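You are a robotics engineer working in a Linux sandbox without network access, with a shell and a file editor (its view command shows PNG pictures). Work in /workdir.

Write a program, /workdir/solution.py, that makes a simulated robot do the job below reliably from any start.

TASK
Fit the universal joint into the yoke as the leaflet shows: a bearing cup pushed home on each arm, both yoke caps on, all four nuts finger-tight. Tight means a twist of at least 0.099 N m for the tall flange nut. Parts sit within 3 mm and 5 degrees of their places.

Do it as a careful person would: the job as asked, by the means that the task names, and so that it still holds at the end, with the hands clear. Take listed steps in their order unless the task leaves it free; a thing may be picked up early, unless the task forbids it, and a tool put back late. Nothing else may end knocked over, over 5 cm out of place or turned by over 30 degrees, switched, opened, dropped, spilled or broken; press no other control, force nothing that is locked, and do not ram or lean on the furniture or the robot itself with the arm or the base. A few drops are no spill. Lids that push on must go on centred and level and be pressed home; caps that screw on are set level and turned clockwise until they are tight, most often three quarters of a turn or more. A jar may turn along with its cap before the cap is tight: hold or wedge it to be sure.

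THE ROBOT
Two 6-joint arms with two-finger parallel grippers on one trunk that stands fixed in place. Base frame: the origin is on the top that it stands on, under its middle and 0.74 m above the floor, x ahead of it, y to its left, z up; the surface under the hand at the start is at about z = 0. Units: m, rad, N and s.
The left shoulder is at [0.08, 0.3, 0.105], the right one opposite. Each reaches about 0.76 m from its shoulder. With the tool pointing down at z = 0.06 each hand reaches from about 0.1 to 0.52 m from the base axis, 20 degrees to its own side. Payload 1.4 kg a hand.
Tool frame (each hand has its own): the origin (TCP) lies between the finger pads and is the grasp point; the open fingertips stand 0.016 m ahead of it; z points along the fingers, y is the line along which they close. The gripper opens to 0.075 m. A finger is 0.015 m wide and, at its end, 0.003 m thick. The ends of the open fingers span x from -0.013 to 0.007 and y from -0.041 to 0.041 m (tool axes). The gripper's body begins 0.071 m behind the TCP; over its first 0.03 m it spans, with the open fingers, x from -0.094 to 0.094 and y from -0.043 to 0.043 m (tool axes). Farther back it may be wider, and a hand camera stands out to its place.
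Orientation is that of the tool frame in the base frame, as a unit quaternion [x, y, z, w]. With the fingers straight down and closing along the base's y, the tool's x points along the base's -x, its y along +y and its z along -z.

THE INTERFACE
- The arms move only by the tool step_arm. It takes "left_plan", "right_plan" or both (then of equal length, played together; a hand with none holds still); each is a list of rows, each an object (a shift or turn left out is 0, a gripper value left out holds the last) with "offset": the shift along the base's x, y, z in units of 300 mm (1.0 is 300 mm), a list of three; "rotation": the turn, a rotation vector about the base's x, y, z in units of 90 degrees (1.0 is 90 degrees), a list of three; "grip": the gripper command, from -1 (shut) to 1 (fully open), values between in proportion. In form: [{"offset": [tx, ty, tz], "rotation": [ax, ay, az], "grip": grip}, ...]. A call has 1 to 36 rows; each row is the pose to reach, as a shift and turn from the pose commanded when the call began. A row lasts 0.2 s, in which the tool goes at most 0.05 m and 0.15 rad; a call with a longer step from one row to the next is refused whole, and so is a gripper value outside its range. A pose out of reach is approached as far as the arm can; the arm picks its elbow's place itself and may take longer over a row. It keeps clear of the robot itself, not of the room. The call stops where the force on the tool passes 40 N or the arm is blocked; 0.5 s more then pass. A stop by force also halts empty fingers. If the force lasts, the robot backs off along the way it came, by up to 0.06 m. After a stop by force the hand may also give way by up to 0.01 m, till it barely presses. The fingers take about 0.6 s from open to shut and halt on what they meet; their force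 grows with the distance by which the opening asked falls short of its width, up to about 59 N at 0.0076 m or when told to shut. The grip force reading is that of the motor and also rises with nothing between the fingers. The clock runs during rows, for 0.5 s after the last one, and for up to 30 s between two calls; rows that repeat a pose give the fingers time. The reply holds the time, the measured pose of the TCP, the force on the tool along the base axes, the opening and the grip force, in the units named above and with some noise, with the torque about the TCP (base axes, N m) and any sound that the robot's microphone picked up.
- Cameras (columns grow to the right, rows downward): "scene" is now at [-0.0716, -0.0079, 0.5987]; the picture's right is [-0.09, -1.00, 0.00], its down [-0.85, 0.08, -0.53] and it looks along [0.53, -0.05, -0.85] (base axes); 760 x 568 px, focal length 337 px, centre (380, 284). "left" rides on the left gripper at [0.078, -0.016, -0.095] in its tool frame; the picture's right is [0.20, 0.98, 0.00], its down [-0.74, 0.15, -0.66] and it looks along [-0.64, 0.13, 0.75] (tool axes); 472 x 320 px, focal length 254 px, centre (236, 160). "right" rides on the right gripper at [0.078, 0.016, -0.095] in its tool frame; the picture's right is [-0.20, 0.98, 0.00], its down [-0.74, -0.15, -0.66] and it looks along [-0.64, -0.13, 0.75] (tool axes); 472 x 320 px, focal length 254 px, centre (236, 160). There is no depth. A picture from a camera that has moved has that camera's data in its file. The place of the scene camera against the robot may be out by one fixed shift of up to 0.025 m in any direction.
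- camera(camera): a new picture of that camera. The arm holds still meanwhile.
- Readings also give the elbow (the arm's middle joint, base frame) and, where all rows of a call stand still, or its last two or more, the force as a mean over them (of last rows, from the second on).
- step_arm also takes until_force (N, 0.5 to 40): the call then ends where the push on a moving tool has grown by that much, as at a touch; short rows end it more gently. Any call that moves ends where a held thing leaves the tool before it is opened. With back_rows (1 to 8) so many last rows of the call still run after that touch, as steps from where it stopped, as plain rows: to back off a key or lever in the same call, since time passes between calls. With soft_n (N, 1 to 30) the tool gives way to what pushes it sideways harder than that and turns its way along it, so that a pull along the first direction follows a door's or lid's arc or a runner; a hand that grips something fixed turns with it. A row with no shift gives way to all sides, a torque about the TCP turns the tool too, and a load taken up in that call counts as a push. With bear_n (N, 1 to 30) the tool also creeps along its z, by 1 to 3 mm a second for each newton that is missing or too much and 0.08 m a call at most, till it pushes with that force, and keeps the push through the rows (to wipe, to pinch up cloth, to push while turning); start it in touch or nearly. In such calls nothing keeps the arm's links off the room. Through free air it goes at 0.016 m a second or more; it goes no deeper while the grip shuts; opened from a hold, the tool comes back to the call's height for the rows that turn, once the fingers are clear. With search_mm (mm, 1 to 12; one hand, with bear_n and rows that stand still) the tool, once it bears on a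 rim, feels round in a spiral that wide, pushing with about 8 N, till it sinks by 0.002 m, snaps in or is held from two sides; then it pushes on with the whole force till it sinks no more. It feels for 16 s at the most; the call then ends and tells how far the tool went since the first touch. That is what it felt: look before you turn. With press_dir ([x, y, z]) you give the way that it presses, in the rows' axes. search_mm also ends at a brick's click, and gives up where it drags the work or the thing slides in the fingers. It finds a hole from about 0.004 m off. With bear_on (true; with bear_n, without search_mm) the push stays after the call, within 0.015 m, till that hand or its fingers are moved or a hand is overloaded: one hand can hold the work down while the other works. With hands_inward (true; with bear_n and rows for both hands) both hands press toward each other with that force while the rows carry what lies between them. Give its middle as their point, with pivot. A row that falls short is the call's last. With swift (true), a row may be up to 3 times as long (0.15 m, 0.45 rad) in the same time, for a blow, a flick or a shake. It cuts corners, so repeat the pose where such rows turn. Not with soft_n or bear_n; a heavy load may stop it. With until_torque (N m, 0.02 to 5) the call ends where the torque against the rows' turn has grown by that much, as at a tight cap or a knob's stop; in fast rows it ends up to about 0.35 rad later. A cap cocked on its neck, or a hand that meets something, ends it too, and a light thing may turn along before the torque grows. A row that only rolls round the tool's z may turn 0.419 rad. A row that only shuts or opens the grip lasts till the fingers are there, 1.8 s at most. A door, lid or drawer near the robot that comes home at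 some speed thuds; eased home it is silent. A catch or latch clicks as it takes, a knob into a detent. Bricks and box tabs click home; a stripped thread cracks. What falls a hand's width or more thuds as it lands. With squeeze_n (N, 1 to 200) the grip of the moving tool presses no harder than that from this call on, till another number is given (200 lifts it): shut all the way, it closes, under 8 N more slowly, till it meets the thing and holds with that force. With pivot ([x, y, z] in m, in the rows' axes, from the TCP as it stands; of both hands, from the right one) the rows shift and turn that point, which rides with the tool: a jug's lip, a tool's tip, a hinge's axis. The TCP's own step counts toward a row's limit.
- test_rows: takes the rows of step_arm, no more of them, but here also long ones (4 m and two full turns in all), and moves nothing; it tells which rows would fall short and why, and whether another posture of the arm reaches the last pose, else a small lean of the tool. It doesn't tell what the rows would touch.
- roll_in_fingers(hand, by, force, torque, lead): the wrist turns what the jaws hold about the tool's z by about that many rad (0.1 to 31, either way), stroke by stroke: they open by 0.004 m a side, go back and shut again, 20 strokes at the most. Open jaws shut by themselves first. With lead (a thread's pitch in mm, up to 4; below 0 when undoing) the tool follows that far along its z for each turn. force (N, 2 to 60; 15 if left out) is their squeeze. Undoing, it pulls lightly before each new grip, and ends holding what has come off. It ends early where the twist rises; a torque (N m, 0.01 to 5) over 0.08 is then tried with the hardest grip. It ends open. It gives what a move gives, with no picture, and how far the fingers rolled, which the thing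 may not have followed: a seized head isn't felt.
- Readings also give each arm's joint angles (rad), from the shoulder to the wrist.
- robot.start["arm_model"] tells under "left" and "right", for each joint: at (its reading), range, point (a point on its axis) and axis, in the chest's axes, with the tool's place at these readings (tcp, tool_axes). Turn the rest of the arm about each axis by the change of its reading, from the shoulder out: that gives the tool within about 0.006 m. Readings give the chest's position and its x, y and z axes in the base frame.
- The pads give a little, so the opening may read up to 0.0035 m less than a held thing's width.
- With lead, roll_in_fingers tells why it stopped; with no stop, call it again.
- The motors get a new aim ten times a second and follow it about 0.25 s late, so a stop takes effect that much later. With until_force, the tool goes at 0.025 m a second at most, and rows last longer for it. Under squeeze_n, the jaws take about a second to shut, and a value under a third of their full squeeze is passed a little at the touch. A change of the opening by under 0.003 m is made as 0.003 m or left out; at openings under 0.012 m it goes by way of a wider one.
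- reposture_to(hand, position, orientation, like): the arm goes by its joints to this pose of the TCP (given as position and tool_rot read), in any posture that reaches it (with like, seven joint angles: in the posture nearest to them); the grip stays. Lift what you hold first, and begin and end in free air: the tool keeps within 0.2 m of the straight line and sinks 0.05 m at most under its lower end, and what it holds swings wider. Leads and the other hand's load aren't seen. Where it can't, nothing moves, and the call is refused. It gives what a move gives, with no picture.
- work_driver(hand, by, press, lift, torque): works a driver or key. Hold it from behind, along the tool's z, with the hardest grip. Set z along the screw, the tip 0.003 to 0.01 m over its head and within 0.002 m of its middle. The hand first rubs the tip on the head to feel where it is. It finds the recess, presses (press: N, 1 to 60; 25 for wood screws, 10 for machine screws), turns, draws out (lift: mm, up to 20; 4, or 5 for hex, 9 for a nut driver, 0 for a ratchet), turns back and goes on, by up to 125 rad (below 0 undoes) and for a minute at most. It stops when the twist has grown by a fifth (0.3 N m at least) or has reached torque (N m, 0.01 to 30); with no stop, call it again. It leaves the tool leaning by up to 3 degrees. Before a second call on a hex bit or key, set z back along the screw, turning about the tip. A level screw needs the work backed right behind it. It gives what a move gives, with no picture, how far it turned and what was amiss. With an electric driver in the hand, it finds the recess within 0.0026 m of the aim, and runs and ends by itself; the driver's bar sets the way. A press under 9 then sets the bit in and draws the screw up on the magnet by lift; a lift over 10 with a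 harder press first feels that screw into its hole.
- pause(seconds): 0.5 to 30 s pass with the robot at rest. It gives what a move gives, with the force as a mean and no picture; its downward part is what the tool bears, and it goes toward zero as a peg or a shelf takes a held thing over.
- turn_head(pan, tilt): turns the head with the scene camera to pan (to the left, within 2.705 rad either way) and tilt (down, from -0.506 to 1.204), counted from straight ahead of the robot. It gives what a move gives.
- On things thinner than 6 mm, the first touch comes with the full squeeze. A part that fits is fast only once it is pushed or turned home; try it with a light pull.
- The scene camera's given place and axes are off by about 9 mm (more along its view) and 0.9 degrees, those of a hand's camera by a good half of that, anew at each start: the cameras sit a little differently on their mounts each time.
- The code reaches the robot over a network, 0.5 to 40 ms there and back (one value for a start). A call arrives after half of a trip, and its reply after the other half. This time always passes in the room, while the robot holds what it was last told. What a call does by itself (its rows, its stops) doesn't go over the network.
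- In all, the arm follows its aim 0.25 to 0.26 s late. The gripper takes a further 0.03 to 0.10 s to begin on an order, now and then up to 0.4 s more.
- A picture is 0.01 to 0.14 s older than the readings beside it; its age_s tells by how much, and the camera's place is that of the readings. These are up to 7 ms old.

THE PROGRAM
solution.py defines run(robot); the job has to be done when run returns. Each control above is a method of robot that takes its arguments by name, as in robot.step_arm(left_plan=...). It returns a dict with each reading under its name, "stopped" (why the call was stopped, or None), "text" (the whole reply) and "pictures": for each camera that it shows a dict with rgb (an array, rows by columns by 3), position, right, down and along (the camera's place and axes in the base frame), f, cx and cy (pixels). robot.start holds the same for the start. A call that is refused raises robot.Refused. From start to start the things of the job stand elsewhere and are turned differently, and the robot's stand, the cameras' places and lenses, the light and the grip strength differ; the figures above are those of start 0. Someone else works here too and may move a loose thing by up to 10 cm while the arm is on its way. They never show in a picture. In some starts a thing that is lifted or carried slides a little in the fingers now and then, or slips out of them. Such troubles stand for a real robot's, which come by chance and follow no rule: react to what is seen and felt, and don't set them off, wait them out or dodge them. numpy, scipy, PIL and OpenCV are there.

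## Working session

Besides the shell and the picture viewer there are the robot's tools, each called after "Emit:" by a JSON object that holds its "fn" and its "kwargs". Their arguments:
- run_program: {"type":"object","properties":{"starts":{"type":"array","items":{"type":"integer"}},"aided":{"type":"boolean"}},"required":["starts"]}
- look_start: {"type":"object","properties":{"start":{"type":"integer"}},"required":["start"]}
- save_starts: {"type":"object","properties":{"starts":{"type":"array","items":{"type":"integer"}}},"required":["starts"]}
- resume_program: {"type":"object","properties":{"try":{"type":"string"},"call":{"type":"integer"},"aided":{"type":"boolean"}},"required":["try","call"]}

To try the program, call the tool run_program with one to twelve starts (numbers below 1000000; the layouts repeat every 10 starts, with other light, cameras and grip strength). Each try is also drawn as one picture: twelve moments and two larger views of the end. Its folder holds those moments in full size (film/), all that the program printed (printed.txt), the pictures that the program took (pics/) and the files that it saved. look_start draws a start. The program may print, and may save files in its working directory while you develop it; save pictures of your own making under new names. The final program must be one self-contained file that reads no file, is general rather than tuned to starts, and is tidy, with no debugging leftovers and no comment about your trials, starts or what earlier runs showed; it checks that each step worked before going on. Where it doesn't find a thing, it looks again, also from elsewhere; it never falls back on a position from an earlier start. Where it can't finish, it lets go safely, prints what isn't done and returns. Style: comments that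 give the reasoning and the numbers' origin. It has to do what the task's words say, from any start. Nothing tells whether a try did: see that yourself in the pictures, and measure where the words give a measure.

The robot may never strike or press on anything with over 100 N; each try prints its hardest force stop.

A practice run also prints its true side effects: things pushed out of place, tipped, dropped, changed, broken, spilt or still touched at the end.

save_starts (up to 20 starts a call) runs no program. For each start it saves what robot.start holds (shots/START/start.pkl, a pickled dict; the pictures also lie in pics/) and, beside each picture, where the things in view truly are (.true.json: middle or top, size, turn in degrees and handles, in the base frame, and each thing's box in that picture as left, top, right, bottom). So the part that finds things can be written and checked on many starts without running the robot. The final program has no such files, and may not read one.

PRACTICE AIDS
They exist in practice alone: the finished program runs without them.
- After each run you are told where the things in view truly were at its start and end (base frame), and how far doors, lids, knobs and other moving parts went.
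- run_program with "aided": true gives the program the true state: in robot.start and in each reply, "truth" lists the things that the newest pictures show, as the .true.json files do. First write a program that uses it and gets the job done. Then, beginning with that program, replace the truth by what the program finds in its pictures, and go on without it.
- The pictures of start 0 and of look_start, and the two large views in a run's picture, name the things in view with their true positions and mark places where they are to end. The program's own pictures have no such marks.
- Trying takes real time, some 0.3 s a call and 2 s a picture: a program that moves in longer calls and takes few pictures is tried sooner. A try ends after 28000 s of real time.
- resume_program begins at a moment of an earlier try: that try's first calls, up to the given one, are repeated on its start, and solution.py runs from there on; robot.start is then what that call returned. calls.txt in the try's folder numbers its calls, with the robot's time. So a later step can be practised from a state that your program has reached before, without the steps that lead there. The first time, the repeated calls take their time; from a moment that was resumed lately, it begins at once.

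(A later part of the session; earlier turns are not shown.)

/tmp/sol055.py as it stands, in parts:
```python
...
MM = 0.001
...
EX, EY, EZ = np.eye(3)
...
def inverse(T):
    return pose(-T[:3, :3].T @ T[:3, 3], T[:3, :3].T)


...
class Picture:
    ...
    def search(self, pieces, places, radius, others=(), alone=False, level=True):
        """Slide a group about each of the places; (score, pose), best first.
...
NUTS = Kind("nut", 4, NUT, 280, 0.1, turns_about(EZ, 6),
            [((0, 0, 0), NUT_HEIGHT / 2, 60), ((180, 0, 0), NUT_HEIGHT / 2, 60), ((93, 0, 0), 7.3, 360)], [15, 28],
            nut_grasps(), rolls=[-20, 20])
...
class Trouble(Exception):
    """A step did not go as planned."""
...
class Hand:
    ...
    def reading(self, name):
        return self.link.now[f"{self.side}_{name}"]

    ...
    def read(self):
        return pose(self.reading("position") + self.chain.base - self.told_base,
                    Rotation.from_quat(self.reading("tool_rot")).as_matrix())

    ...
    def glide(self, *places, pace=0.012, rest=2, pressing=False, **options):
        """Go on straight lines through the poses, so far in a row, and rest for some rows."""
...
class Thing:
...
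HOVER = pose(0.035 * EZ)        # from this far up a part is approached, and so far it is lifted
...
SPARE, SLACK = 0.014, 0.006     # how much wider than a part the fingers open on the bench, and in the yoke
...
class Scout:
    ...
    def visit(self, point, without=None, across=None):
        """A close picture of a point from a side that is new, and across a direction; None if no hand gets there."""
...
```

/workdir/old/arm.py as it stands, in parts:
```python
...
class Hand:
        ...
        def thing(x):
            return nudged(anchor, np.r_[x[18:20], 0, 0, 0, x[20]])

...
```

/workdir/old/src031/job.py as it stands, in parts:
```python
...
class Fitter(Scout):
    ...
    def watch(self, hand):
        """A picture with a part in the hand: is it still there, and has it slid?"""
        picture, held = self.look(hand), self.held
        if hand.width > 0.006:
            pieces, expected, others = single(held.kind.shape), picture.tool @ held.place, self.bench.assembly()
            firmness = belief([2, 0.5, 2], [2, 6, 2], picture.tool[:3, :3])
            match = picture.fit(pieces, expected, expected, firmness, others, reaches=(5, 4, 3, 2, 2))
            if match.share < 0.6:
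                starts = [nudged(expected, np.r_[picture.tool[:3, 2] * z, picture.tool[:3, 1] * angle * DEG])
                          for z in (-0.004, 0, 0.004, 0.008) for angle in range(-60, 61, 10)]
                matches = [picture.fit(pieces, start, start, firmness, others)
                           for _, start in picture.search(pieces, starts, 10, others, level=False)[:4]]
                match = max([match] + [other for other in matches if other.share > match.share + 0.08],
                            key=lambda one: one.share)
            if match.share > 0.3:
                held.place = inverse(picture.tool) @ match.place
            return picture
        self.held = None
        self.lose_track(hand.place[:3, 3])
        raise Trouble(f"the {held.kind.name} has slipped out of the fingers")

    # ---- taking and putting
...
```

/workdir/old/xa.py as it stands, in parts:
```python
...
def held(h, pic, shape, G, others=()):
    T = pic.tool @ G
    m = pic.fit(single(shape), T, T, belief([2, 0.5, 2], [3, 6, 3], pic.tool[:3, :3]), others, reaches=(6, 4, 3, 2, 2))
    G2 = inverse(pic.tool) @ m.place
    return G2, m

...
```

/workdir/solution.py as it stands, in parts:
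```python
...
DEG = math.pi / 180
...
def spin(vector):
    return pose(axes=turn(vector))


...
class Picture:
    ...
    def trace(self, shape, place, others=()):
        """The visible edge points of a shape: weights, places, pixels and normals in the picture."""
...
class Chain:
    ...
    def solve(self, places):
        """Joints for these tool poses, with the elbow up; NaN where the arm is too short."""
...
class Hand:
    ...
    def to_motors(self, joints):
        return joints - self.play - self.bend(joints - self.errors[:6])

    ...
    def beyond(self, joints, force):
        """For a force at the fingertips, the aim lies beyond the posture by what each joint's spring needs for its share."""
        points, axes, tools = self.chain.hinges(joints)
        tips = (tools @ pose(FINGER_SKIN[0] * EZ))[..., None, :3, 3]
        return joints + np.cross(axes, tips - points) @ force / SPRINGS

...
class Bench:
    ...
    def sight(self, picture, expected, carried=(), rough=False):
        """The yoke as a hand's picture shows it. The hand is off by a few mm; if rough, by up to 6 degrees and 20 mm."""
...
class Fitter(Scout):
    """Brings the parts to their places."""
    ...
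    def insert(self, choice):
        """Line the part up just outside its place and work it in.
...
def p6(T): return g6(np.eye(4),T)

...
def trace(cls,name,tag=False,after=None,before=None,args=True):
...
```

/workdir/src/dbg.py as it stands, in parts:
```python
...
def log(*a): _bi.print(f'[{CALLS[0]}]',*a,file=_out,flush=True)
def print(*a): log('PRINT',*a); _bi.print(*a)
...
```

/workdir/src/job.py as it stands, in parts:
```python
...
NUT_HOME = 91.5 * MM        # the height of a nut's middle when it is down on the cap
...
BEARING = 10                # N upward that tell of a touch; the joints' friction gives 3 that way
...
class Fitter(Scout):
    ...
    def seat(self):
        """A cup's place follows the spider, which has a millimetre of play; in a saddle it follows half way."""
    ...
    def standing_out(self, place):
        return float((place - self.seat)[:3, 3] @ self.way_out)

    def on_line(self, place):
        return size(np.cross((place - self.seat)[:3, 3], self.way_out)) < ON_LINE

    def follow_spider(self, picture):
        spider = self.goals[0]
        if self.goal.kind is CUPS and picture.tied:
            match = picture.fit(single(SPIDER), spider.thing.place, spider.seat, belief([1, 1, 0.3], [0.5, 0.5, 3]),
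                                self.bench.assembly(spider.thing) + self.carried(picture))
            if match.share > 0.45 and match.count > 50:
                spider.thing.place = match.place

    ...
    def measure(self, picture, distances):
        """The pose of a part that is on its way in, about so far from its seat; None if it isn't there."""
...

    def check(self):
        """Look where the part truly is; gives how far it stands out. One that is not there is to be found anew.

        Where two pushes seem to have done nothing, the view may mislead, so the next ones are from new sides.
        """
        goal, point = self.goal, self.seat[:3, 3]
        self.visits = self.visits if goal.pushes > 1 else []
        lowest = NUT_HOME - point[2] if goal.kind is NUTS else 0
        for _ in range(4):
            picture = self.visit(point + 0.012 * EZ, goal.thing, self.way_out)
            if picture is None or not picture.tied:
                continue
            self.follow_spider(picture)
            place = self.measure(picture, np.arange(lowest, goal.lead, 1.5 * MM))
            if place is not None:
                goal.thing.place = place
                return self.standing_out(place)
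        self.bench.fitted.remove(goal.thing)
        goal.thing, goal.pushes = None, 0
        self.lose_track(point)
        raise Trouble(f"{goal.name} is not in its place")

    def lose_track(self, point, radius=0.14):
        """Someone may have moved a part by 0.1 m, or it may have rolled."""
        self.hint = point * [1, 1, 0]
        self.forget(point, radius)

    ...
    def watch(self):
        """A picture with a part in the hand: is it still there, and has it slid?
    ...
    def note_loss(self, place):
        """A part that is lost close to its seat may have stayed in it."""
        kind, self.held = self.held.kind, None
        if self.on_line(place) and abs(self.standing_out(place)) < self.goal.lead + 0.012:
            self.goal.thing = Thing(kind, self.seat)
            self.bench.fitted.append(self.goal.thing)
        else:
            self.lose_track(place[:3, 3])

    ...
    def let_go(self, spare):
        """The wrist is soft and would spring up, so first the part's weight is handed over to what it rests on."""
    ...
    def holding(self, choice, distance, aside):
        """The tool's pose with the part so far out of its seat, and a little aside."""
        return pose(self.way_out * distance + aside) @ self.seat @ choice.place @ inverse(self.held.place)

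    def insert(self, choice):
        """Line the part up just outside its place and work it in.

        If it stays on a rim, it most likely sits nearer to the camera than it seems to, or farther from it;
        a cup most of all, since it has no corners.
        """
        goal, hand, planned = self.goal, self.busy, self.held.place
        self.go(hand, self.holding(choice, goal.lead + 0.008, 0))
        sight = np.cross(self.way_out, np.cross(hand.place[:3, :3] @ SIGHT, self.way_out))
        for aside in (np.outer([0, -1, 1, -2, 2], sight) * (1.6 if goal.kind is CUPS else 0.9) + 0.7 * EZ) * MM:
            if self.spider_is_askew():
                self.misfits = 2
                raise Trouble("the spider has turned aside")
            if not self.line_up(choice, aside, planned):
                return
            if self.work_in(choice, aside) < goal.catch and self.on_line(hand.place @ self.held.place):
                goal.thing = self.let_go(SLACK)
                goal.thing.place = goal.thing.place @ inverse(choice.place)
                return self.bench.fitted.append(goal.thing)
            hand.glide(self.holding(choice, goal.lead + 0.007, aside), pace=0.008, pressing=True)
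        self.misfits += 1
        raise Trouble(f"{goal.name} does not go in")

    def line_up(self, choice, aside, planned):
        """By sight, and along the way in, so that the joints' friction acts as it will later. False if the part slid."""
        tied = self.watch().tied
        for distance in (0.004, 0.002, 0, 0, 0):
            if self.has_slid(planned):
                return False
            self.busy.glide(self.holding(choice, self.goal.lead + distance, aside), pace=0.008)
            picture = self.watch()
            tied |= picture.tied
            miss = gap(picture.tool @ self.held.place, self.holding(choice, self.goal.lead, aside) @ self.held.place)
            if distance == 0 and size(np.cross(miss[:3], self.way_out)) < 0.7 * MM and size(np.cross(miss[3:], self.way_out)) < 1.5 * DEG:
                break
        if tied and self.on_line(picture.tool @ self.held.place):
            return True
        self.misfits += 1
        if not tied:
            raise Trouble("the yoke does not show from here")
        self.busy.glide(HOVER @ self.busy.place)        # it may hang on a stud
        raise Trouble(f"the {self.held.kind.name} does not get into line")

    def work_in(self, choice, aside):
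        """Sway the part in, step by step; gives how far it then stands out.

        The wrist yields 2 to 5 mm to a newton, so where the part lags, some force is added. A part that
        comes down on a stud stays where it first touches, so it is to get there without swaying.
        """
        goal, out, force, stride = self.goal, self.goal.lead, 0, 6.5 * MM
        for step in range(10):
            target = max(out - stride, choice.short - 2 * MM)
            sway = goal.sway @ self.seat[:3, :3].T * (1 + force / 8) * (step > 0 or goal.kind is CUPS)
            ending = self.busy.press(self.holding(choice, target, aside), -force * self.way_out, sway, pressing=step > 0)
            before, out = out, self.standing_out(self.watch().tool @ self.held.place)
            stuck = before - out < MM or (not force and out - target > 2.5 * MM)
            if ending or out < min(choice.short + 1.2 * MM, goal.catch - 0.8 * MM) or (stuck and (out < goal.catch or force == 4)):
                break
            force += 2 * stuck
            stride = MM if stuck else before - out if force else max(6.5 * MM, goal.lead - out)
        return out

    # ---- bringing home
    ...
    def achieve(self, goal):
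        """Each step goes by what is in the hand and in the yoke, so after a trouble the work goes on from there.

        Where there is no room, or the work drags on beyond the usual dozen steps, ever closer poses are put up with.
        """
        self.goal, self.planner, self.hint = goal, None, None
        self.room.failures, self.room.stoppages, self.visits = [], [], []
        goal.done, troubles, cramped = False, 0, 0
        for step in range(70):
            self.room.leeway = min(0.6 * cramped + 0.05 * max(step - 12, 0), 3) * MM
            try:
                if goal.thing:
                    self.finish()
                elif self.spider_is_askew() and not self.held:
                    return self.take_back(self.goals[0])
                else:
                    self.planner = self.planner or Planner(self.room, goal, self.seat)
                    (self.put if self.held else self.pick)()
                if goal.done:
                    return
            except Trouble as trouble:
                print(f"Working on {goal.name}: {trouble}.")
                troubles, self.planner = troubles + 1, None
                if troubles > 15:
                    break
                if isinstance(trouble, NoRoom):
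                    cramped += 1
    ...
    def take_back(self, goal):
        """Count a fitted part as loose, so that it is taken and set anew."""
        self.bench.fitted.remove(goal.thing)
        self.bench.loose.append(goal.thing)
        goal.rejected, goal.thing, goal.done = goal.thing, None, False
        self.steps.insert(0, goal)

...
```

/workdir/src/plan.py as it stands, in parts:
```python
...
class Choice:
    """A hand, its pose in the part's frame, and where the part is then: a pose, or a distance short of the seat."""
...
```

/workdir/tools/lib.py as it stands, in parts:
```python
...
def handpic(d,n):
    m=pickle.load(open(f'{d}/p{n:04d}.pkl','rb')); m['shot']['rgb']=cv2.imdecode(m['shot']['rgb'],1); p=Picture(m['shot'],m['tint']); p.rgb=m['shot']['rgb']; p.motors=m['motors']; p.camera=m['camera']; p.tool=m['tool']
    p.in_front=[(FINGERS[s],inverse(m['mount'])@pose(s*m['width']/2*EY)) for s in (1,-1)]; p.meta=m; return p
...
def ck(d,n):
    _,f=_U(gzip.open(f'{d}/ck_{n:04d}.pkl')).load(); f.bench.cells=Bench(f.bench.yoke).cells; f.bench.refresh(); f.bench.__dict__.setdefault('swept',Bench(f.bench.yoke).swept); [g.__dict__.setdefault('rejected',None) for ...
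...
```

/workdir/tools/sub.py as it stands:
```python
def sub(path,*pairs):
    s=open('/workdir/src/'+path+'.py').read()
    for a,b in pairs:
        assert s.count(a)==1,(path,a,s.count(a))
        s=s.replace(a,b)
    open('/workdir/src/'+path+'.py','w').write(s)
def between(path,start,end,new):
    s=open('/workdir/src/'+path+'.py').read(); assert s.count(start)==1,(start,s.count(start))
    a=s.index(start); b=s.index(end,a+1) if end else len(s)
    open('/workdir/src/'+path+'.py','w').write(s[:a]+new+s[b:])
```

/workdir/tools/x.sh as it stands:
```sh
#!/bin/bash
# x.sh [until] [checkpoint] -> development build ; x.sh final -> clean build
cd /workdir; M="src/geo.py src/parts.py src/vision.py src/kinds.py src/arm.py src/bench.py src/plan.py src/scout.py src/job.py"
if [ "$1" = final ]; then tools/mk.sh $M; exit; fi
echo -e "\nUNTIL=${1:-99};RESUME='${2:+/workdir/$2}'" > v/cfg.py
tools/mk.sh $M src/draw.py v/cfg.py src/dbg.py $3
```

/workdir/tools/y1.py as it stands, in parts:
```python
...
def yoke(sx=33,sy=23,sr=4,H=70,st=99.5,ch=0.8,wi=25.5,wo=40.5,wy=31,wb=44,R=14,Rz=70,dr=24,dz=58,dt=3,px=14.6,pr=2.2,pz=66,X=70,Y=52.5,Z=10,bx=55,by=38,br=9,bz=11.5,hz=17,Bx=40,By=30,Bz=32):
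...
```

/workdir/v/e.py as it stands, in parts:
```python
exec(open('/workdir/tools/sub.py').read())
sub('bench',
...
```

```bash
cd /workdir; python3 - <<'E'
import glob,re,numpy as np,collections
S=collections.defaultdict(list)
for f in sorted(glob.glob('/workdir/runs/0[45]*/log.txt')):
    if int(f.split('/')[-2][:3])<47: continue
    kind=None; tag=None
    for l in open(f):
        m=re.search(r'> achieve the (.*?) t=',l)
        if m: kind=next(k for k in ('cup','cap','nut','spider') if k in m.group(1))
        m=re.search(r'\] ([<>]) (\w+)',l)
        if m: tag=m.group(2) if m.group(1)=='>' else None
        if tag=='line_up' and ' glide ->' in l:
            F=eval(re.search(r'F=(\[[^]]*\])',l).group(1))
            S[kind].append((F[2],np.hypot(*F[:2]),f.split('/')[-2],l[:7],'stopped' in l))
for k,v in S.items():
    w=[x for x in v if x[2]!='057_start191']
    print(k,len(w),'stops',sum(x[4] for x in w))
    print('  up',[(x[0],x[2],x[3]) for x in sorted(w,key=lambda x:-x[0])[:8]])
    print('  side',[(round(x[1],1),x[2],x[3]) for x in sorted(w,key=lambda x:-x[1])[:6]])
E
grep -l "passed its limit" runs/0[45]*/log.txt; grep -h "press -> [a-z]" runs/04[7-9]*/log.txt runs/05[0-6]*/log.txt | cut -c1-120 | head
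```

```text
spider 279 stops 0
  up [(-1.0, '052_start124', '[33]   '), (-1.0, '053_start135', '[38]   '), (-1.1, '048_start68', '[40]   '), (-1.1, '048_start69', '[37]   '), (-1.1, '053_start141', '[40]   '), (-1.2, '052_start127', '[36]   '), (-1.2, '053_start140', '[45]   '), (-1.2, '057_start155', '[38]   ')]
  side [(np.float64(7.2), '057_start166', '[42]   '), (np.float64(7.1), '050_start101', '[65]   '), (np.float64(7.0), '057_start166', '[34]   '), (np.float64(6.8), '048_start66', '[44]   '), (np.float64(6.7), '053_start136', '[41]   '), (np.float64(6.7), '050_start108', '[58]   ')]
cup 1263 stops 1
  up [(32.7, '052_start125', '[115]  '), (24.0, '052_start125', '[121]  '), (18.8, '052_start125', '[113]  '), (11.7, '052_start125', '[119]  '), (8.3, '052_start125', '[117]  '), (2.5, '048_start65', '[116]  '), (2.0, '053_start139', '[271]  '), (1.9, '047_start58', '[243]  ')]
  side [(np.float64(17.8), '052_start125', '[115]  '), (np.float64(16.9), '052_start125', '[121]  '), (np.float64(13.2), '052_start125', '[119]  '), (np.float64(12.4), '052_start125', '[113]  '), (np.float64(9.2), '053_start139', '[267]  '), (np.float64(8.9), '052_start124', '[117]  ')]
cap 681 stops 0
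  up [(2.5, '050_start110', '[417]  '), (2.4, '047_start56', '[456]  '), (2.3, '047_start54', '[455]  '), (2.0, '047_start58', '[384]  '), (1.9, '047_start54', '[365]  '), (1.9, '052_start128', '[397]  '), (1.9, '053_start134', '[369]  '), (1.9, '057_start160', '[452]  ')]
  side [(np.float64(11.0), '047_start56', '[480]  '), (np.float64(10.1), '047_start59', '[411]  '), (np.float64(8.5), '047_start56', '[420]  '), (np.float64(8.5), '047_start56', '[428]  '), (np.float64(8.3), '047_start56', '[456]  '), (np.float64(8.2), '047_start59', '[415]  ')]
nut 1172 stops 1
  up [(37.2, '050_start108', '[1319] '), (31.8, '050_start108', '[1317] '), (29.7, '050_start108', '[1315] '), (27.3, '050_start108', '[1328] '), (26.5, '050_start108', '[1330] '), (25.2, '050_start108', '[1313] '), (23.7, '050_start108', '[1332] '), (23.1, '050_start108', '[1326] ')]
  side [(np.float64(12.3), '052_start130', '[459]  '), (np.float64(11.1), '050_start100', '[557]  '), (np.float64(10.9), '050_start108', '[1346] '), (np.float64(10.2), '052_start130', '[461]  '), (np.float64(7.7), '050_start100', '[559]  '), (np.float64(7.3), '050_start108', '[1334] ')]
runs/040_start20/log.txt
runs/050_start108/log.txt
runs/052_start125/log.txt
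runs/057_start191/log.txt
[240]    press -> out of reach (0.0s) 8.0N miss[-1.8 -1.9 -1.2 -0.5 0.4 -0.3] at[247.9 -93.6 79.6 65.0 -157.2 6.1] w=0.0
[200]    press -> out of reach (0.0s) 8.0N miss[-1.3 -2.2 -2.3 -0.6 0.7 0.4] at[248.2 -83.2 78.5 65.1 -156.8 6.1] w=0.0 
[199]    press -> out of reach (0.0s) 8.0N miss[-1.3 -2.3 0.4 -0.5 0.2 0.6] at[257.9 -85.0 81.3 65.8 -157.1 6.3] w=0.0 g
[293]    press -> out of reach (0.0s) 8.0N miss[-2.0 -2.1 -2.4 -0.3 0.5 -0.5] at[271.8 -77.2 78.4 64.2 -157.5 5.8] w=0.0
[306]    press -> out of reach (0.0s) 8.0N miss[-1.8 -1.2 -1.1 -0.2 0.1 -0.1] at[263.3 -66.9 79.7 64.1 -157.9 5.8] w=0.0
[123]    press -> stopped in row 14 (left hand): the arm was blocked (hand on something outside); the commanded pose is 
[223]    press -> out of reach (0.0s) 8.0N miss[-2.7 -0.9 -1.1 -0.7 0.5 0.4] at[254.5 -88.6 79.8 65.4 -156.8 6.4] w=0.0 
[243]    press -> out of reach (0.0s) 8.0N miss[-0.4 -3.6 -2.6 -0.6 0.0 -0.5] at[250.6 -85.6 78.2 64.0 -157.9 6.4] w=0.0
```

```bash
cd /workdir; sed -n '/def doubt/,$p' src/scout.py; sed -n '/def assembly/,/def [a-z]*_[a-z]*(/p' src/bench.py | head -30; sed -n '/^class Goal/,/^class Choice/p' src/plan.py
```

```text
    def doubt(self, points, kind):
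        """What speaks against looking at each point: its distance from the yoke, and earlier looks at it or over it."""
        away = np.linalg.norm(points[:, :2] - self.bench.yoke[:2, 3], axis=1)
        before = sum(np.exp(-((points - point)[:, :2] ** 2).sum(1) / 0.03 ** 2) for point in self.searched)
        before = before + 0.7 * self.bench.swept[kind][self.bench.index(points)]
        beside_robot = np.min([segment_distance(points, a, b) - radius for a, b, radius in self.room.frame(self.hands[0])], axis=0)
        return np.where((away < SEARCH_RADIUS) & (beside_robot > 0), 1.5 * away + before, np.inf)

    def find(self, kind, hint):
        """A loose part of this kind; the hint, if any, is where one was last.

        Each look goes to the likeliest lead. The head looks now and then, as things may be moved.
        A part that was lost over the yoke may have stayed on top of it.
        """
        bench, top = self.bench, carry(self.bench.yoke, STUD_TOP * MM * EZ)
        middle, leads = bench.yoke[:3, 3], [(top, 2.0)]
        if hint is not None:
            middle, leads = hint, [(hint, -1.0), (top, 2.0 * (size((hint - top)[:2]) > 0.08))]
        for attempt in range(90):
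            if bench.known(kind):
                return min(bench.known(kind), key=lambda thing: size(thing.place[:3, 3] - middle))
            if attempt % 30 == 29:
                self.forget(bench.yoke[:3, 3], SEARCH_RADIUS)
            if attempt % 4 == 2:
                self.rescan(middle)
            points, costs = (np.array(column) for column in zip(*leads, *bench.glimpses(kind), *bench.hiding_places(kind, middle)))
            self.inspect(points[np.argmin(costs + self.doubt(points, kind))], kind, min(0.004 * attempt, 0.24))
        raise DeadEnd(f"no {kind.name} is to be found")

    def inspect(self, point, kind, allowance=0.0):
        self.searched.append(point)
        try:
            if point[2] > AXIS_HEIGHT * MM:
                self.inspect_yoke(point, kind)
            else:
                self.inspect_bench(point, kind, allowance)
        except Trouble as trouble:
            print(f"Looking for a {kind.name}: {trouble}.")
        if self.bench.known(kind):
            self.searched.pop()

    def inspect_yoke(self, point, kind):
        pictures = [picture for picture in (self.visit(point) for _ in range(4)) if picture is not None and picture.tied]
        if len(pictures) > 2:
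            self.bench.enter(self.bench.perched(pictures, kind))

    def inspect_bench(self, point, kind, allowance):
        """Chart a close picture and name the blob that is nearest to the point. If that is not the part, try elsewhere in it.

        A nut has few edges and gets little merit. It is sought last, when any small blob of metal is likely to be one.
        """
        bench, picture = self.bench, self.visit(point + 0.006 * EZ)     # above the plate, which would hide it
        if picture is None:
            return
        bench.chart(picture)
        blobs = [blob for blob in bench.blobs() if size((blob[0] - point)[:2]) < 0.04]
        middle, labels = min(blobs, key=lambda blob: size(blob[0] - point), default=(point, STAIN))
        bench.enter(bench.identify(picture, middle, kind, allowance + 0.2 * (kind is NUTS and np.any(labels != STAIN))))
        if not bench.known(kind):
            spots = [spot for _, spot in sorted(bench.sweep(picture, kind), key=lambda entry: -entry[0])
                     if np.isfinite(self.doubt(spot[None], kind)[0])]
            for spot in [point] + spots[:2]:
                if not bench.known(kind) and size((spot - middle)[:2]) > 0.01:
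                    bench.enter(bench.identify(picture, spot))
        if not bench.known(kind):
            shown = bench.sample(picture, ~picture.cover(picture.fingers() + bench.above_plate() + bench.leaflet, 0.01))
            bench.swept[kind] += shown * bench.near(picture.camera[:3, 3], 0.22)

    def forget(self, point, radius):
        self.searched = [other for other in self.searched if size((other - point)[:2]) > radius]
        self.bench.forget(point, radius)
    def assembly(self, without=None):
        return [(YOKE, self.yoke)] + [(thing.kind.shape, thing.place) for thing in self.fitted if thing is not without]

    def above_plate(self):
class Goal:
    """A place in the yoke. The part comes in against the way out, which is given in the seat's frame.

    Distances along it (mm): at lead the part is still free, within catch it stays when let go, and
    the hand lets go at one of the shorts. On the way in it sways by so many mm along the seat's axes.
    """

    def __init__(self, name, kind, seat, way_out, lead, catch, shorts, sway):
        self.name, self.kind, self.seat, self.way_out = name, kind, seat, np.array(way_out, float)
        self.lead, self.catch, self.shorts, self.sway = lead * MM, catch * MM, np.array(shorts) * MM, np.array(sway) * MM
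        self.thing, self.pushes, self.done = None, 0, False     # the part in this place, once there is one
        self.rejected = None        # a part that lies wrongly in it, and is to be taken out

    def spare(self, thing):
        return SLACK if thing and thing is self.rejected else SPARE


class Choice:
```

```bash
cd /workdir; nproc; cp -r src old/src057; python3 - <<'E'
exec(open('/workdir/tools/sub.py').read())
between('job','    def check(self):','    def lose_track(','''    def find_in_seat(self, views):
        """The pose of a part that is in the seat or partly so; None if so many views show none."""
        goal, point = self.goal, self.seat[:3, 3]
        lowest = NUT_HOME - point[2] if goal.kind is NUTS else 0
        for _ in range(views):
            picture = self.visit(point + 0.012 * EZ, goal.thing, self.way_out)
            if picture is None or not picture.tied:
                continue
            self.follow_spider(picture)
            place = self.measure(picture, np.arange(lowest, goal.lead, 1.5 * MM))
            if place is not None:
                return place
        return None

    def check(self):
        """Look where the part truly is; gives how far it stands out. One that is not there is to be found anew.

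        Where two pushes seem to have done nothing, the view may mislead, so the next ones are from new sides.
        """
        goal = self.goal
        self.visits = self.visits if goal.pushes > 1 else []
        place = self.find_in_seat(4)
        if place is None:
            self.bench.fitted.remove(goal.thing)
            goal.thing, goal.pushes = None, 0
            self.lose_track(self.seat[:3, 3])
            raise Trouble(f"{goal.name} is not in its place")
        goal.thing.place = place
        return self.standing_out(place)

    def see_if_taken(self):
        """Where a part would not go in, the seat may hold one that was taken for lost."""
        self.misfits, place = 0, self.find_in_seat(2)
        if place is not None:
            self.note_fitted(place)

    def note_fitted(self, place):
        self.goal.thing = Thing(self.goal.kind, place)
        self.bench.fitted.append(self.goal.thing)

''')
sub('job',
('''        kind, self.held = self.held.kind, None
        if self.on_line(place) and abs(self.standing_out(place)) < self.goal.lead + 0.012:
            self.goal.thing = Thing(kind, self.seat)
            self.bench.fitted.append(self.goal.thing)
''','''        self.held = None
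        if self.on_line(place) and abs(self.standing_out(place)) < self.goal.lead + 0.012:
            self.note_fitted(self.seat)
'''),
('''            if self.work_in(choice, aside) < goal.catch and self.on_line(hand.place @ self.held.place):
                goal.thing = self.let_go(SLACK)
                goal.thing.place = goal.thing.place @ inverse(choice.place)
                return self.bench.fitted.append(goal.thing)
            hand.glide(self.holding(choice, goal.lead + 0.007, aside), pace=0.008, pressing=True)
        self.misfits += 1
        raise Trouble(f"{goal.name} does not go in")
''','''            self.work_in(choice, aside)
            if self.is_within(goal.catch) or self.stays_behind(choice, aside):
                return self.note_fitted(self.let_go(SLACK).place @ inverse(choice.place))
        self.misfits += 1
        raise Trouble(f"{goal.name} does not go in")

    def is_within(self, distance):
        """Whether the held part is on its way in, and no farther than this from its seat."""
        place = self.busy.place @ self.held.place
        return self.on_line(place) and self.standing_out(place) < distance

    def stays_behind(self, choice, aside):
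        """Draw the part back. If it does not come half way, it has taken hold: a view along a stud tells little of the height."""
        self.busy.glide(self.holding(choice, self.goal.lead + 0.007, aside), pace=0.008, pressing=True)
        self.watch()
        return self.is_within((self.goal.catch + self.goal.lead) / 2)
'''),
('''        """Sway the part in, step by step; gives how far it then stands out.
''','''        """Sway the part in, step by step.
'''),
('''            stride = MM if stuck else before - out if force else max(6.5 * MM, goal.lead - out)
        return out
''','''            stride = MM if stuck else before - out if force else max(6.5 * MM, goal.lead - out)
'''),
('''            self.busy.glide(self.holding(choice, self.goal.lead + distance, aside), pace=0.008)
            picture = self.watch()
''','''            self.busy.glide(self.holding(choice, self.goal.lead + distance, aside), pace=0.008)
            if self.busy.reading("ft_force")[2] > BEARING:
                self.break_off("meets something in its way")
            picture = self.watch()
'''),
('''        if tied and self.on_line(picture.tool @ self.held.place):
            return True
        self.misfits += 1
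        if not tied:
            raise Trouble("the yoke does not show from here")
        self.busy.glide(HOVER @ self.busy.place)        # it may hang on a stud
        raise Trouble(f"the {self.held.kind.name} does not get into line")
''','''        if not tied:
            self.misfits += 1
            raise Trouble("the yoke does not show from here")
        if not self.on_line(picture.tool @ self.held.place):
            self.break_off("does not get into line")
        return True

    def break_off(self, reason):
        """Straight up, since the part may hang on a stud."""
        self.misfits += 1
        self.busy.glide(HOVER @ self.busy.place)
        raise Trouble(f"the {self.held.kind.name} {reason}")
'''),
('''        self.goal, self.planner, self.hint = goal, None, None
''','''        self.goal, self.planner, self.hint, self.misfits = goal, None, None, 0
'''),
('''                    return self.take_back(self.goals[0])
                else:
''','''                    return self.take_back(self.goals[0])
                elif self.misfits and not self.held:
                    self.see_if_taken()
                else:
'''),
)
E
diff old/src057/job.py src/job.py | head -150; cat tools/lib.py; sed -n 880,896p runs/057_start191/calls.txt
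```

```text
2
103,107c103,104
<     def check(self):
<         """Look where the part truly is; gives how far it stands out. One that is not there is to be found anew.
< 
<         Where two pushes seem to have done nothing, the view may mislead, so the next ones are from new sides.
<         """
---
>     def find_in_seat(self, views):
>         """The pose of a part that is in the seat or partly so; None if so many views show none."""
109d105
<         self.visits = self.visits if goal.pushes > 1 else []
111c107
<         for _ in range(4):
---
>         for _ in range(views):
118,123c114,141
<                 goal.thing.place = place
<                 return self.standing_out(place)
<         self.bench.fitted.remove(goal.thing)
<         goal.thing, goal.pushes = None, 0
<         self.lose_track(point)
<         raise Trouble(f"{goal.name} is not in its place")
---
>                 return place
>         return None
> 
>     def check(self):
>         """Look where the part truly is; gives how far it stands out. One that is not there is to be found anew.
> 
>         Where two pushes seem to have done nothing, the view may mislead, so the next ones are from new sides.
>         """
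>         goal = self.goal
>         self.visits = self.visits if goal.pushes > 1 else []
>         place = self.find_in_seat(4)
>         if place is None:
>             self.bench.fitted.remove(goal.thing)
>             goal.thing, goal.pushes = None, 0
>             self.lose_track(self.seat[:3, 3])
>             raise Trouble(f"{goal.name} is not in its place")
>         goal.thing.place = place
>         return self.standing_out(place)
> 
>     def see_if_taken(self):
>         """Where a part would not go in, the seat may hold one that was taken for lost."""
>         self.misfits, place = 0, self.find_in_seat(2)
>         if place is not None:
>             self.note_fitted(place)
> 
>     def note_fitted(self, place):
>         self.goal.thing = Thing(self.goal.kind, place)
>         self.bench.fitted.append(self.goal.thing)
183c201
<         kind, self.held = self.held.kind, None
---
>         self.held = None
185,186c203
<             self.goal.thing = Thing(kind, self.seat)
<             self.bench.fitted.append(self.goal.thing)
---
>             self.note_fitted(self.seat)
324,328c341,343
<             if self.work_in(choice, aside) < goal.catch and self.on_line(hand.place @ self.held.place):
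<                 goal.thing = self.let_go(SLACK)
<                 goal.thing.place = goal.thing.place @ inverse(choice.place)
<                 return self.bench.fitted.append(goal.thing)
<             hand.glide(self.holding(choice, goal.lead + 0.007, aside), pace=0.008, pressing=True)
---
>             self.work_in(choice, aside)
>             if self.is_within(goal.catch) or self.stays_behind(choice, aside):
>                 return self.note_fitted(self.let_go(SLACK).place @ inverse(choice.place))
331a347,357
>     def is_within(self, distance):
>         """Whether the held part is on its way in, and no farther than this from its seat."""
>         place = self.busy.place @ self.held.place
>         return self.on_line(place) and self.standing_out(place) < distance
> 
>     def stays_behind(self, choice, aside):
>         """Draw the part back. If it does not come half way, it has taken hold: a view along a stud tells little of the height."""
>         self.busy.glide(self.holding(choice, self.goal.lead + 0.007, aside), pace=0.008, pressing=True)
>         self.watch()
>         return self.is_within((self.goal.catch + self.goal.lead) / 2)
> 
338a365,366
>             if self.busy.reading("ft_force")[2] > BEARING:
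>                 self.break_off("meets something in its way")
344,346d371
<         if tied and self.on_line(picture.tool @ self.held.place):
<             return True
<         self.misfits += 1
347a373
>             self.misfits += 1
349,350c375,383
<         self.busy.glide(HOVER @ self.busy.place)        # it may hang on a stud
<         raise Trouble(f"the {self.held.kind.name} does not get into line")
---
>         if not self.on_line(picture.tool @ self.held.place):
>             self.break_off("does not get into line")
>         return True
> 
>     def break_off(self, reason):
>         """Straight up, since the part may hang on a stud."""
>         self.misfits += 1
>         self.busy.glide(HOVER @ self.busy.place)
>         raise Trouble(f"the {self.held.kind.name} {reason}")
353c386
<         """Sway the part in, step by step; gives how far it then stands out.
---
>         """Sway the part in, step by step.
369d401
<         return out
498c530
<         self.goal, self.planner, self.hint = goal, None, None
---
>         self.goal, self.planner, self.hint, self.misfits = goal, None, None, 0
507a540,541
>                 elif self.misfits and not self.held:
>                     self.see_if_taken()
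exec(open('/workdir/tools/env.py').read())
from PIL import Image
def rundir(n):
    r=str(n).split('_'); return glob.glob(f'/workdir/runs/{int(r[0]):03d}_start'+(r[1] if r[1:] else '*'))[0]
def shot(d,n,side=None):
    f=glob.glob(f'{d}/pics/{n:03d}_{side or "*"}.png')[0]; j=json.load(open(f[:-4]+'.json')); j['rgb']=np.array(Image.open(f).convert('RGB')); return j
def handpic(d,n):
    m=pickle.load(open(f'{d}/p{n:04d}.pkl','rb')); m['shot']['rgb']=cv2.imdecode(m['shot']['rgb'],1); p=Picture(m['shot'],m['tint']); p.rgb=m['shot']['rgb']; p.motors=m['motors']; p.camera=m['camera']; p.tool=m['tool']
    p.in_front=[(FINGERS[s],inverse(m['mount'])@pose(s*m['width']/2*EY)) for s in (1,-1)]; p.meta=m; return p
import gzip
class _R: Refused=KeyError
class _U(pickle.Unpickler):
    def persistent_load(s,i): return _R() if i[0]=='robot' else globals()[i[1]] if i[0]=='g' else FINGERS[i[1]]
def ck(d,n):
    _,f=_U(gzip.open(f'{d}/ck_{n:04d}.pkl')).load(); f.bench.cells=Bench(f.bench.yoke).cells; f.bench.refresh(); f.bench.__dict__.setdefault('swept',Bench(f.bench.yoke).swept); [g.__dict__.setdefault('rejected',None) for g in f.goals]; f.__dict__.setdefault('searched',[]); f.room.__dict__.setdefault('leeway',0.0); f.room.__dict__.setdefault('stoppages',[]); f.room.__dict__.setdefault('chance',np.random.default_rng(0)); return f
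def parts(room,hand,joints,width,load=None,without=None):
    self=room
    hinges, _, tools = hand.chain.hinges(np.reshape(joints, (-1, 6)))
    centres, radii = hand.balls(joints, width); skin = finger_points(width)
    if load: skin = np.vstack([skin, carry(load[1], load[0].corners[::1 + len(load[0].corners) // 60])])
    points = np.concatenate([carry_each(tools, skin), centres], 1); radii = np.r_[np.zeros(len(skin)), radii]
    rm = self.bench.distance(points.reshape(-1, 3), without).reshape(points.shape[:2]) - radii
    some = np.r_[0:len(skin):5, len(skin):len(radii) - 4]
    own = [segment_distance(points[:, some], a, b) - radius - radii[some] for a, b, radius in self.frame(hand)]
    some, shoulder, elbow = some[:-7], hinges[:, 1, None], hinges[:, 2, None]
    own += [segment_distance(points[:, some], shoulder, end) - radius - radii[some] for end, radius in ((shoulder, 0.053), (elbow, 0.038))]
    other = self.hands[hand is self.hands[0]]
    (theirs,), their_radii = other.balls(other.from_motors(other.home))
    other_arm = np.linalg.norm(centres[:, :, None] - theirs, axis=-1) - radii[len(skin):, None] - their_radii
    return np.array([rm[:,:len(skin)].min(1),rm[:,len(skin):].min(1), other_arm.min((1, 2))] + [distance.min(1) for distance in own]).T*1e3
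PARTS='fingers body other foot knuckle mast Rplate Rpost Lplate Lpost shoulder upper'
def why(f,th,spare=SPARE,top=8):
    print(PARTS)
    for h in f.hands:
        G=th.kind.grasps; holds=(th.place@th.kind.symmetries@G.poses[:,None]); W=np.broadcast_to(G.widths[:,None],holds.shape[:2]).ravel(); holds=holds.reshape(-1,4,4)
        q=h.chain.solve(holds); q2=h.chain.solve(HOVER@holds); ok=(np.minimum(h.margin(q),h.margin(q2))>0.05)&(holds[:,2,2]<-0.45)&(abs(holds[:,2,1])<0.55); rows=[]
        for w in np.unique(W):
            s=ok&(W==w)
            if s.any(): rows+=list(zip(np.minimum(parts(f.room,h,q[s],min(w+spare,OPENING),without=th),parts(f.room,h,q2[s],min(w+spare,OPENING),without=th)),q[s],W[s]))
        rows.sort(key=lambda r:-r[0].min()); print(h.side,len(rows))
        for c,qq,w in rows[:top]: print('  ',fmt(c,0),fmt(qq/DEG,0),w)

def full_bench(yoke,n=10):
    b=Bench(yoke); G=list(plan_of_work(yoke))
    for g in G[:n]:
        pl=g.seat if g.kind is not NUTS else lying_at([*g.seat[:2,3],NUT_HOME],0)
        b.fitted.append(Thing(g.kind,pl))
    b.refresh(); return b
def cleanpic(d,n,bench,width=0.075):
    j=shot(d,n); side='left' if glob.glob(f'{d}/pics/{n:03d}_left.png') else 'right'; s=1 if side=='right' else -1
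    p=Picture(j); p.rgb=j['rgb']
    u,_,v=np.linalg.svd(np.array([[-0.2*s,0.98,0],[-0.74,-0.15*s,-0.66],[-0.64,-0.13*s,0.75]]).T); told=pose([0.078,0.016*s,-0.095],u@v)
    F=[(FINGERS[k],pose(k*width/2*EY)) for k in (1,-1)]; q=p.seen_from(told); best=Match(np.eye(4),0,0)
    for _,st in q.search(F,[pose(told[:3,2]*z*MM) for z in range(-12,13,4)],26,level=False)[:4]:
        best=max(best,q.fit(F,st,np.eye(4),belief(4,0.3),reaches=(6,4,3,2,2)),key=lambda m:m.share)
    mount=inverse(best.place)@told; p.in_front=[(sh,inverse(mount)@T) for sh,T in F]
    m=Match(bench.yoke,0,0)
    for _ in range(3): m=max(m,bench.sight(p,m.place,rough=True),key=lambda o:o.share)
    p.share=m.share; p.tied=m.share>0.6
    if p.tied: p.camera=bench.yoke@inverse(m.place)@p.camera
    p.tool=p.camera@inverse(mount); return p
880 1522.1 s step_arm
881 1522.2 s camera
882 1523.6 s step_arm
883 1523.6 s camera
884 1525.1 s step_arm
885 1525.2 s camera
886 1527.2 s step_arm
887 1527.2 s camera
888 1532.3 s step_arm
889 1532.3 s camera
890 1537.4 s step_arm
891 1537.4 s camera
892 1542.5 s step_arm
893 1542.5 s camera
894 1544.4 s step_arm
895 1544.4 s camera
896 1546.1 s step_arm
```

```bash
cd /workdir; sed -n '/^class Choice/,/^def /p' src/plan.py | head -14; cat > v/extra.py <<'E'

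trace(Fitter,'stays_behind',args=False);trace(Fitter,'see_if_taken',True)
_first=[True];_put0=Fitter.put
def _put2(f,*a,**k):
    if not _first[0]: return _put0(f,*a,**k)
    _first[0]=False; h=f.busy; h.grip=-1.0
    f.watch(); f.watch()
    choice=Choice(0.4,h,short=0.0,place=spin(-120*DEG*EZ)); aside=np.array([0.2,-0.7,0.7])*MM
    h.aim=h.to_motors(h.beyond(h.chain.solve(f.holding(choice,2.4*MM,aside)),-4*f.way_out))
    saved=(Fitter.go,Fitter.line_up,Fitter.work_in,Fitter.note_fitted)
    Fitter.go=lambda *a,**k:None; Fitter.line_up=lambda *a:True; Fitter.work_in=lambda *a:None
    Fitter.note_fitted=lambda f,p:log('TEST: would note',p6(p))
    try: f.insert(choice)
    finally: Fitter.go,Fitter.line_up,Fitter.work_in,Fitter.note_fitted=saved
Fitter.put=_put2
E
tools/x.sh 99 runs/057_start191/ck_0830.pkl v/extra.py; python3 -c "import ast;ast.parse(open('solution.py').read())"; tail -5 solution.py
cat > v/phantom.py <<'E'
exec(open('/workdir/tools/lib.py').read())
import re,sys
# measure at seats that are still empty, in the close pictures taken for other parts
for d in sorted(glob.glob('/workdir/runs/057_start1[5-8]*')):
    cks=sorted(int(x[-8:-4]) for x in glob.glob(d+'/ck_*.pkl')); tag=None; shots=[]
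    L=open(d+'/log.txt').read().split('\n')
    for l in L:
        m=re.match(r'\[(\d+)\]    measure -> \[',l)
        if m: shots.append(int(m.group(1)))
    out=[]
    for n in shots[::2]:
        f=ck(d,max(c for c in cks if c<n)); p=handpic(d,n)
        if f.goal.thing is None: continue
        m=f.bench.sight(p,f.bench.yoke)
        if m.share<0.55: continue
        p.camera=f.bench.yoke@inverse(m.place)@p.camera; p.tied=True
        todo=[g for g in f.goals if g.thing is None]
        same=[g for g in todo if g.kind is todo[0].kind][:2] if todo else []
        for g in same:
            f.goal=g; low=NUT_HOME-f.seat[2,3] if g.kind is NUTS else 0
            r=f.measure(p,np.arange(low,g.lead,1.5*MM)); out.append((n,g.name,r is not None))
    print(d[-8:],len(out),[o for o in out if o[2]],flush=True)
E
(nice -n 19 python3 v/phantom.py > v/phantom.txt 2>&1 &) ; sleep 20; cat v/phantom.txt
```

```text
class Choice:
    """A hand, its pose in the part's frame, and where the part is then: a pose, or a distance short of the seat."""

    def __init__(self, cost, hand=None, grasp=None, width=None, place=None, short=None):
        self.cost, self.hand, self.grasp, self.width, self.place, self.short = cost, hand, grasp, width, place, short


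def cheapest(choices):
    Fitter.go=lambda *a,**k:None; Fitter.line_up=lambda *a:True; Fitter.work_in=lambda *a:None
    Fitter.note_fitted=lambda f,p:log('TEST: would note',p6(p))
    try: f.insert(choice)
    finally: Fitter.go,Fitter.line_up,Fitter.work_in,Fitter.note_fitted=saved
Fitter.put=_put2
start154 15 []
start155 15 []
start156 15 []
start157 15 []
start158 15 []
start159 15 []
```

Emit:
{"fn": "resume_program", "kwargs": {"try": "057_start191", "call": 893}}

```text
start 191: the program ran to its end; ended at 2000 s after 287 calls; force stops 1, the hardest at 48 N; side effects: none; picture: runs/058_start191/film.png
truly, at the start (base frame, m): new joint spider middle [0.214, 0.04, 0.012], turned 157.0 degrees; bearing cup middle [0.359, -0.176, 0.022], turned -50.0 degrees; bearing cup middle [0.395, -0.219, 0.022], turned -50.0 degrees; bearing cup middle [0.431, -0.262, 0.022], turned -50.0 degrees; bearing cup middle [0.467, -0.305, 0.022], turned -50.0 degrees; yoke cap middle [0.116, 0.001, 0.01], turned -12.0 degrees; yoke cap middle [0.106, -0.17, 0.01], turned -39.0 degrees; tall flange nut middle [0.183, -0.212, 0.007], turned 79.0 degrees; tall flange nut middle [0.305, -0.409, 0.007], turned -99.0 degrees; tall flange nut middle [0.592, -0.27, 0.007], turned -17.0 degrees; joint parts board middle [0.388, -0.261, 0.008], turned -50.0 degrees; scrap tray middle [0.555, -0.449, 0.015], turned -45.0 degrees; universal joint leaflet middle [0.493, 0.064, 0.133], turned -58.0 degrees; new float middle [0.619, -0.569, 0.01], turned -45.0 degrees; brown float middle [0.682, -0.506, 0.01], turned -45.0 degrees
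truly, at the end (base frame, m): new joint spider middle [0.225, -0.119, 0.066], turned 135.0 degrees; bearing cup middle [0.248, -0.142, 0.066], turned 45.0 degrees; bearing cup middle [0.202, -0.096, 0.066], turned -135.0 degrees; bearing cup middle [0.248, -0.096, 0.066], turned 135.0 degrees; bearing cup middle [0.202, -0.142, 0.066], turned -45.0 degrees; yoke cap middle [0.204, -0.097, 0.076], turned 45.0 degrees; yoke cap middle [0.25, -0.144, 0.076], turned 45.0 degrees; tall flange nut middle [0.219, -0.081, 0.092], turned -152.0 degrees; tall flange nut middle [0.266, -0.127, 0.092], turned -91.0 degrees; tall flange nut middle [0.187, -0.113, 0.092], turned 29.0 degrees; tall flange nut middle [0.233, -0.16, 0.092], turned -34.0 degrees; joint parts board middle [0.388, -0.262, 0.008], turned -50.0 degrees; scrap tray middle [0.555, -0.449, 0.015], turned -45.0 degrees; new float middle [0.619, -0.569, 0.01], turned -45.0 degrees; universal joint leaflet middle [0.493, 0.064, 0.133], turned -58.0 degrees; brown float middle [0.682, -0.506, 0.01], turned -45.0 degrees
Working on the third nut: the nut meets something in its way.
Working on the third nut: the nut meets something in its way.
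The joint is fitted and the nuts are tight.
```

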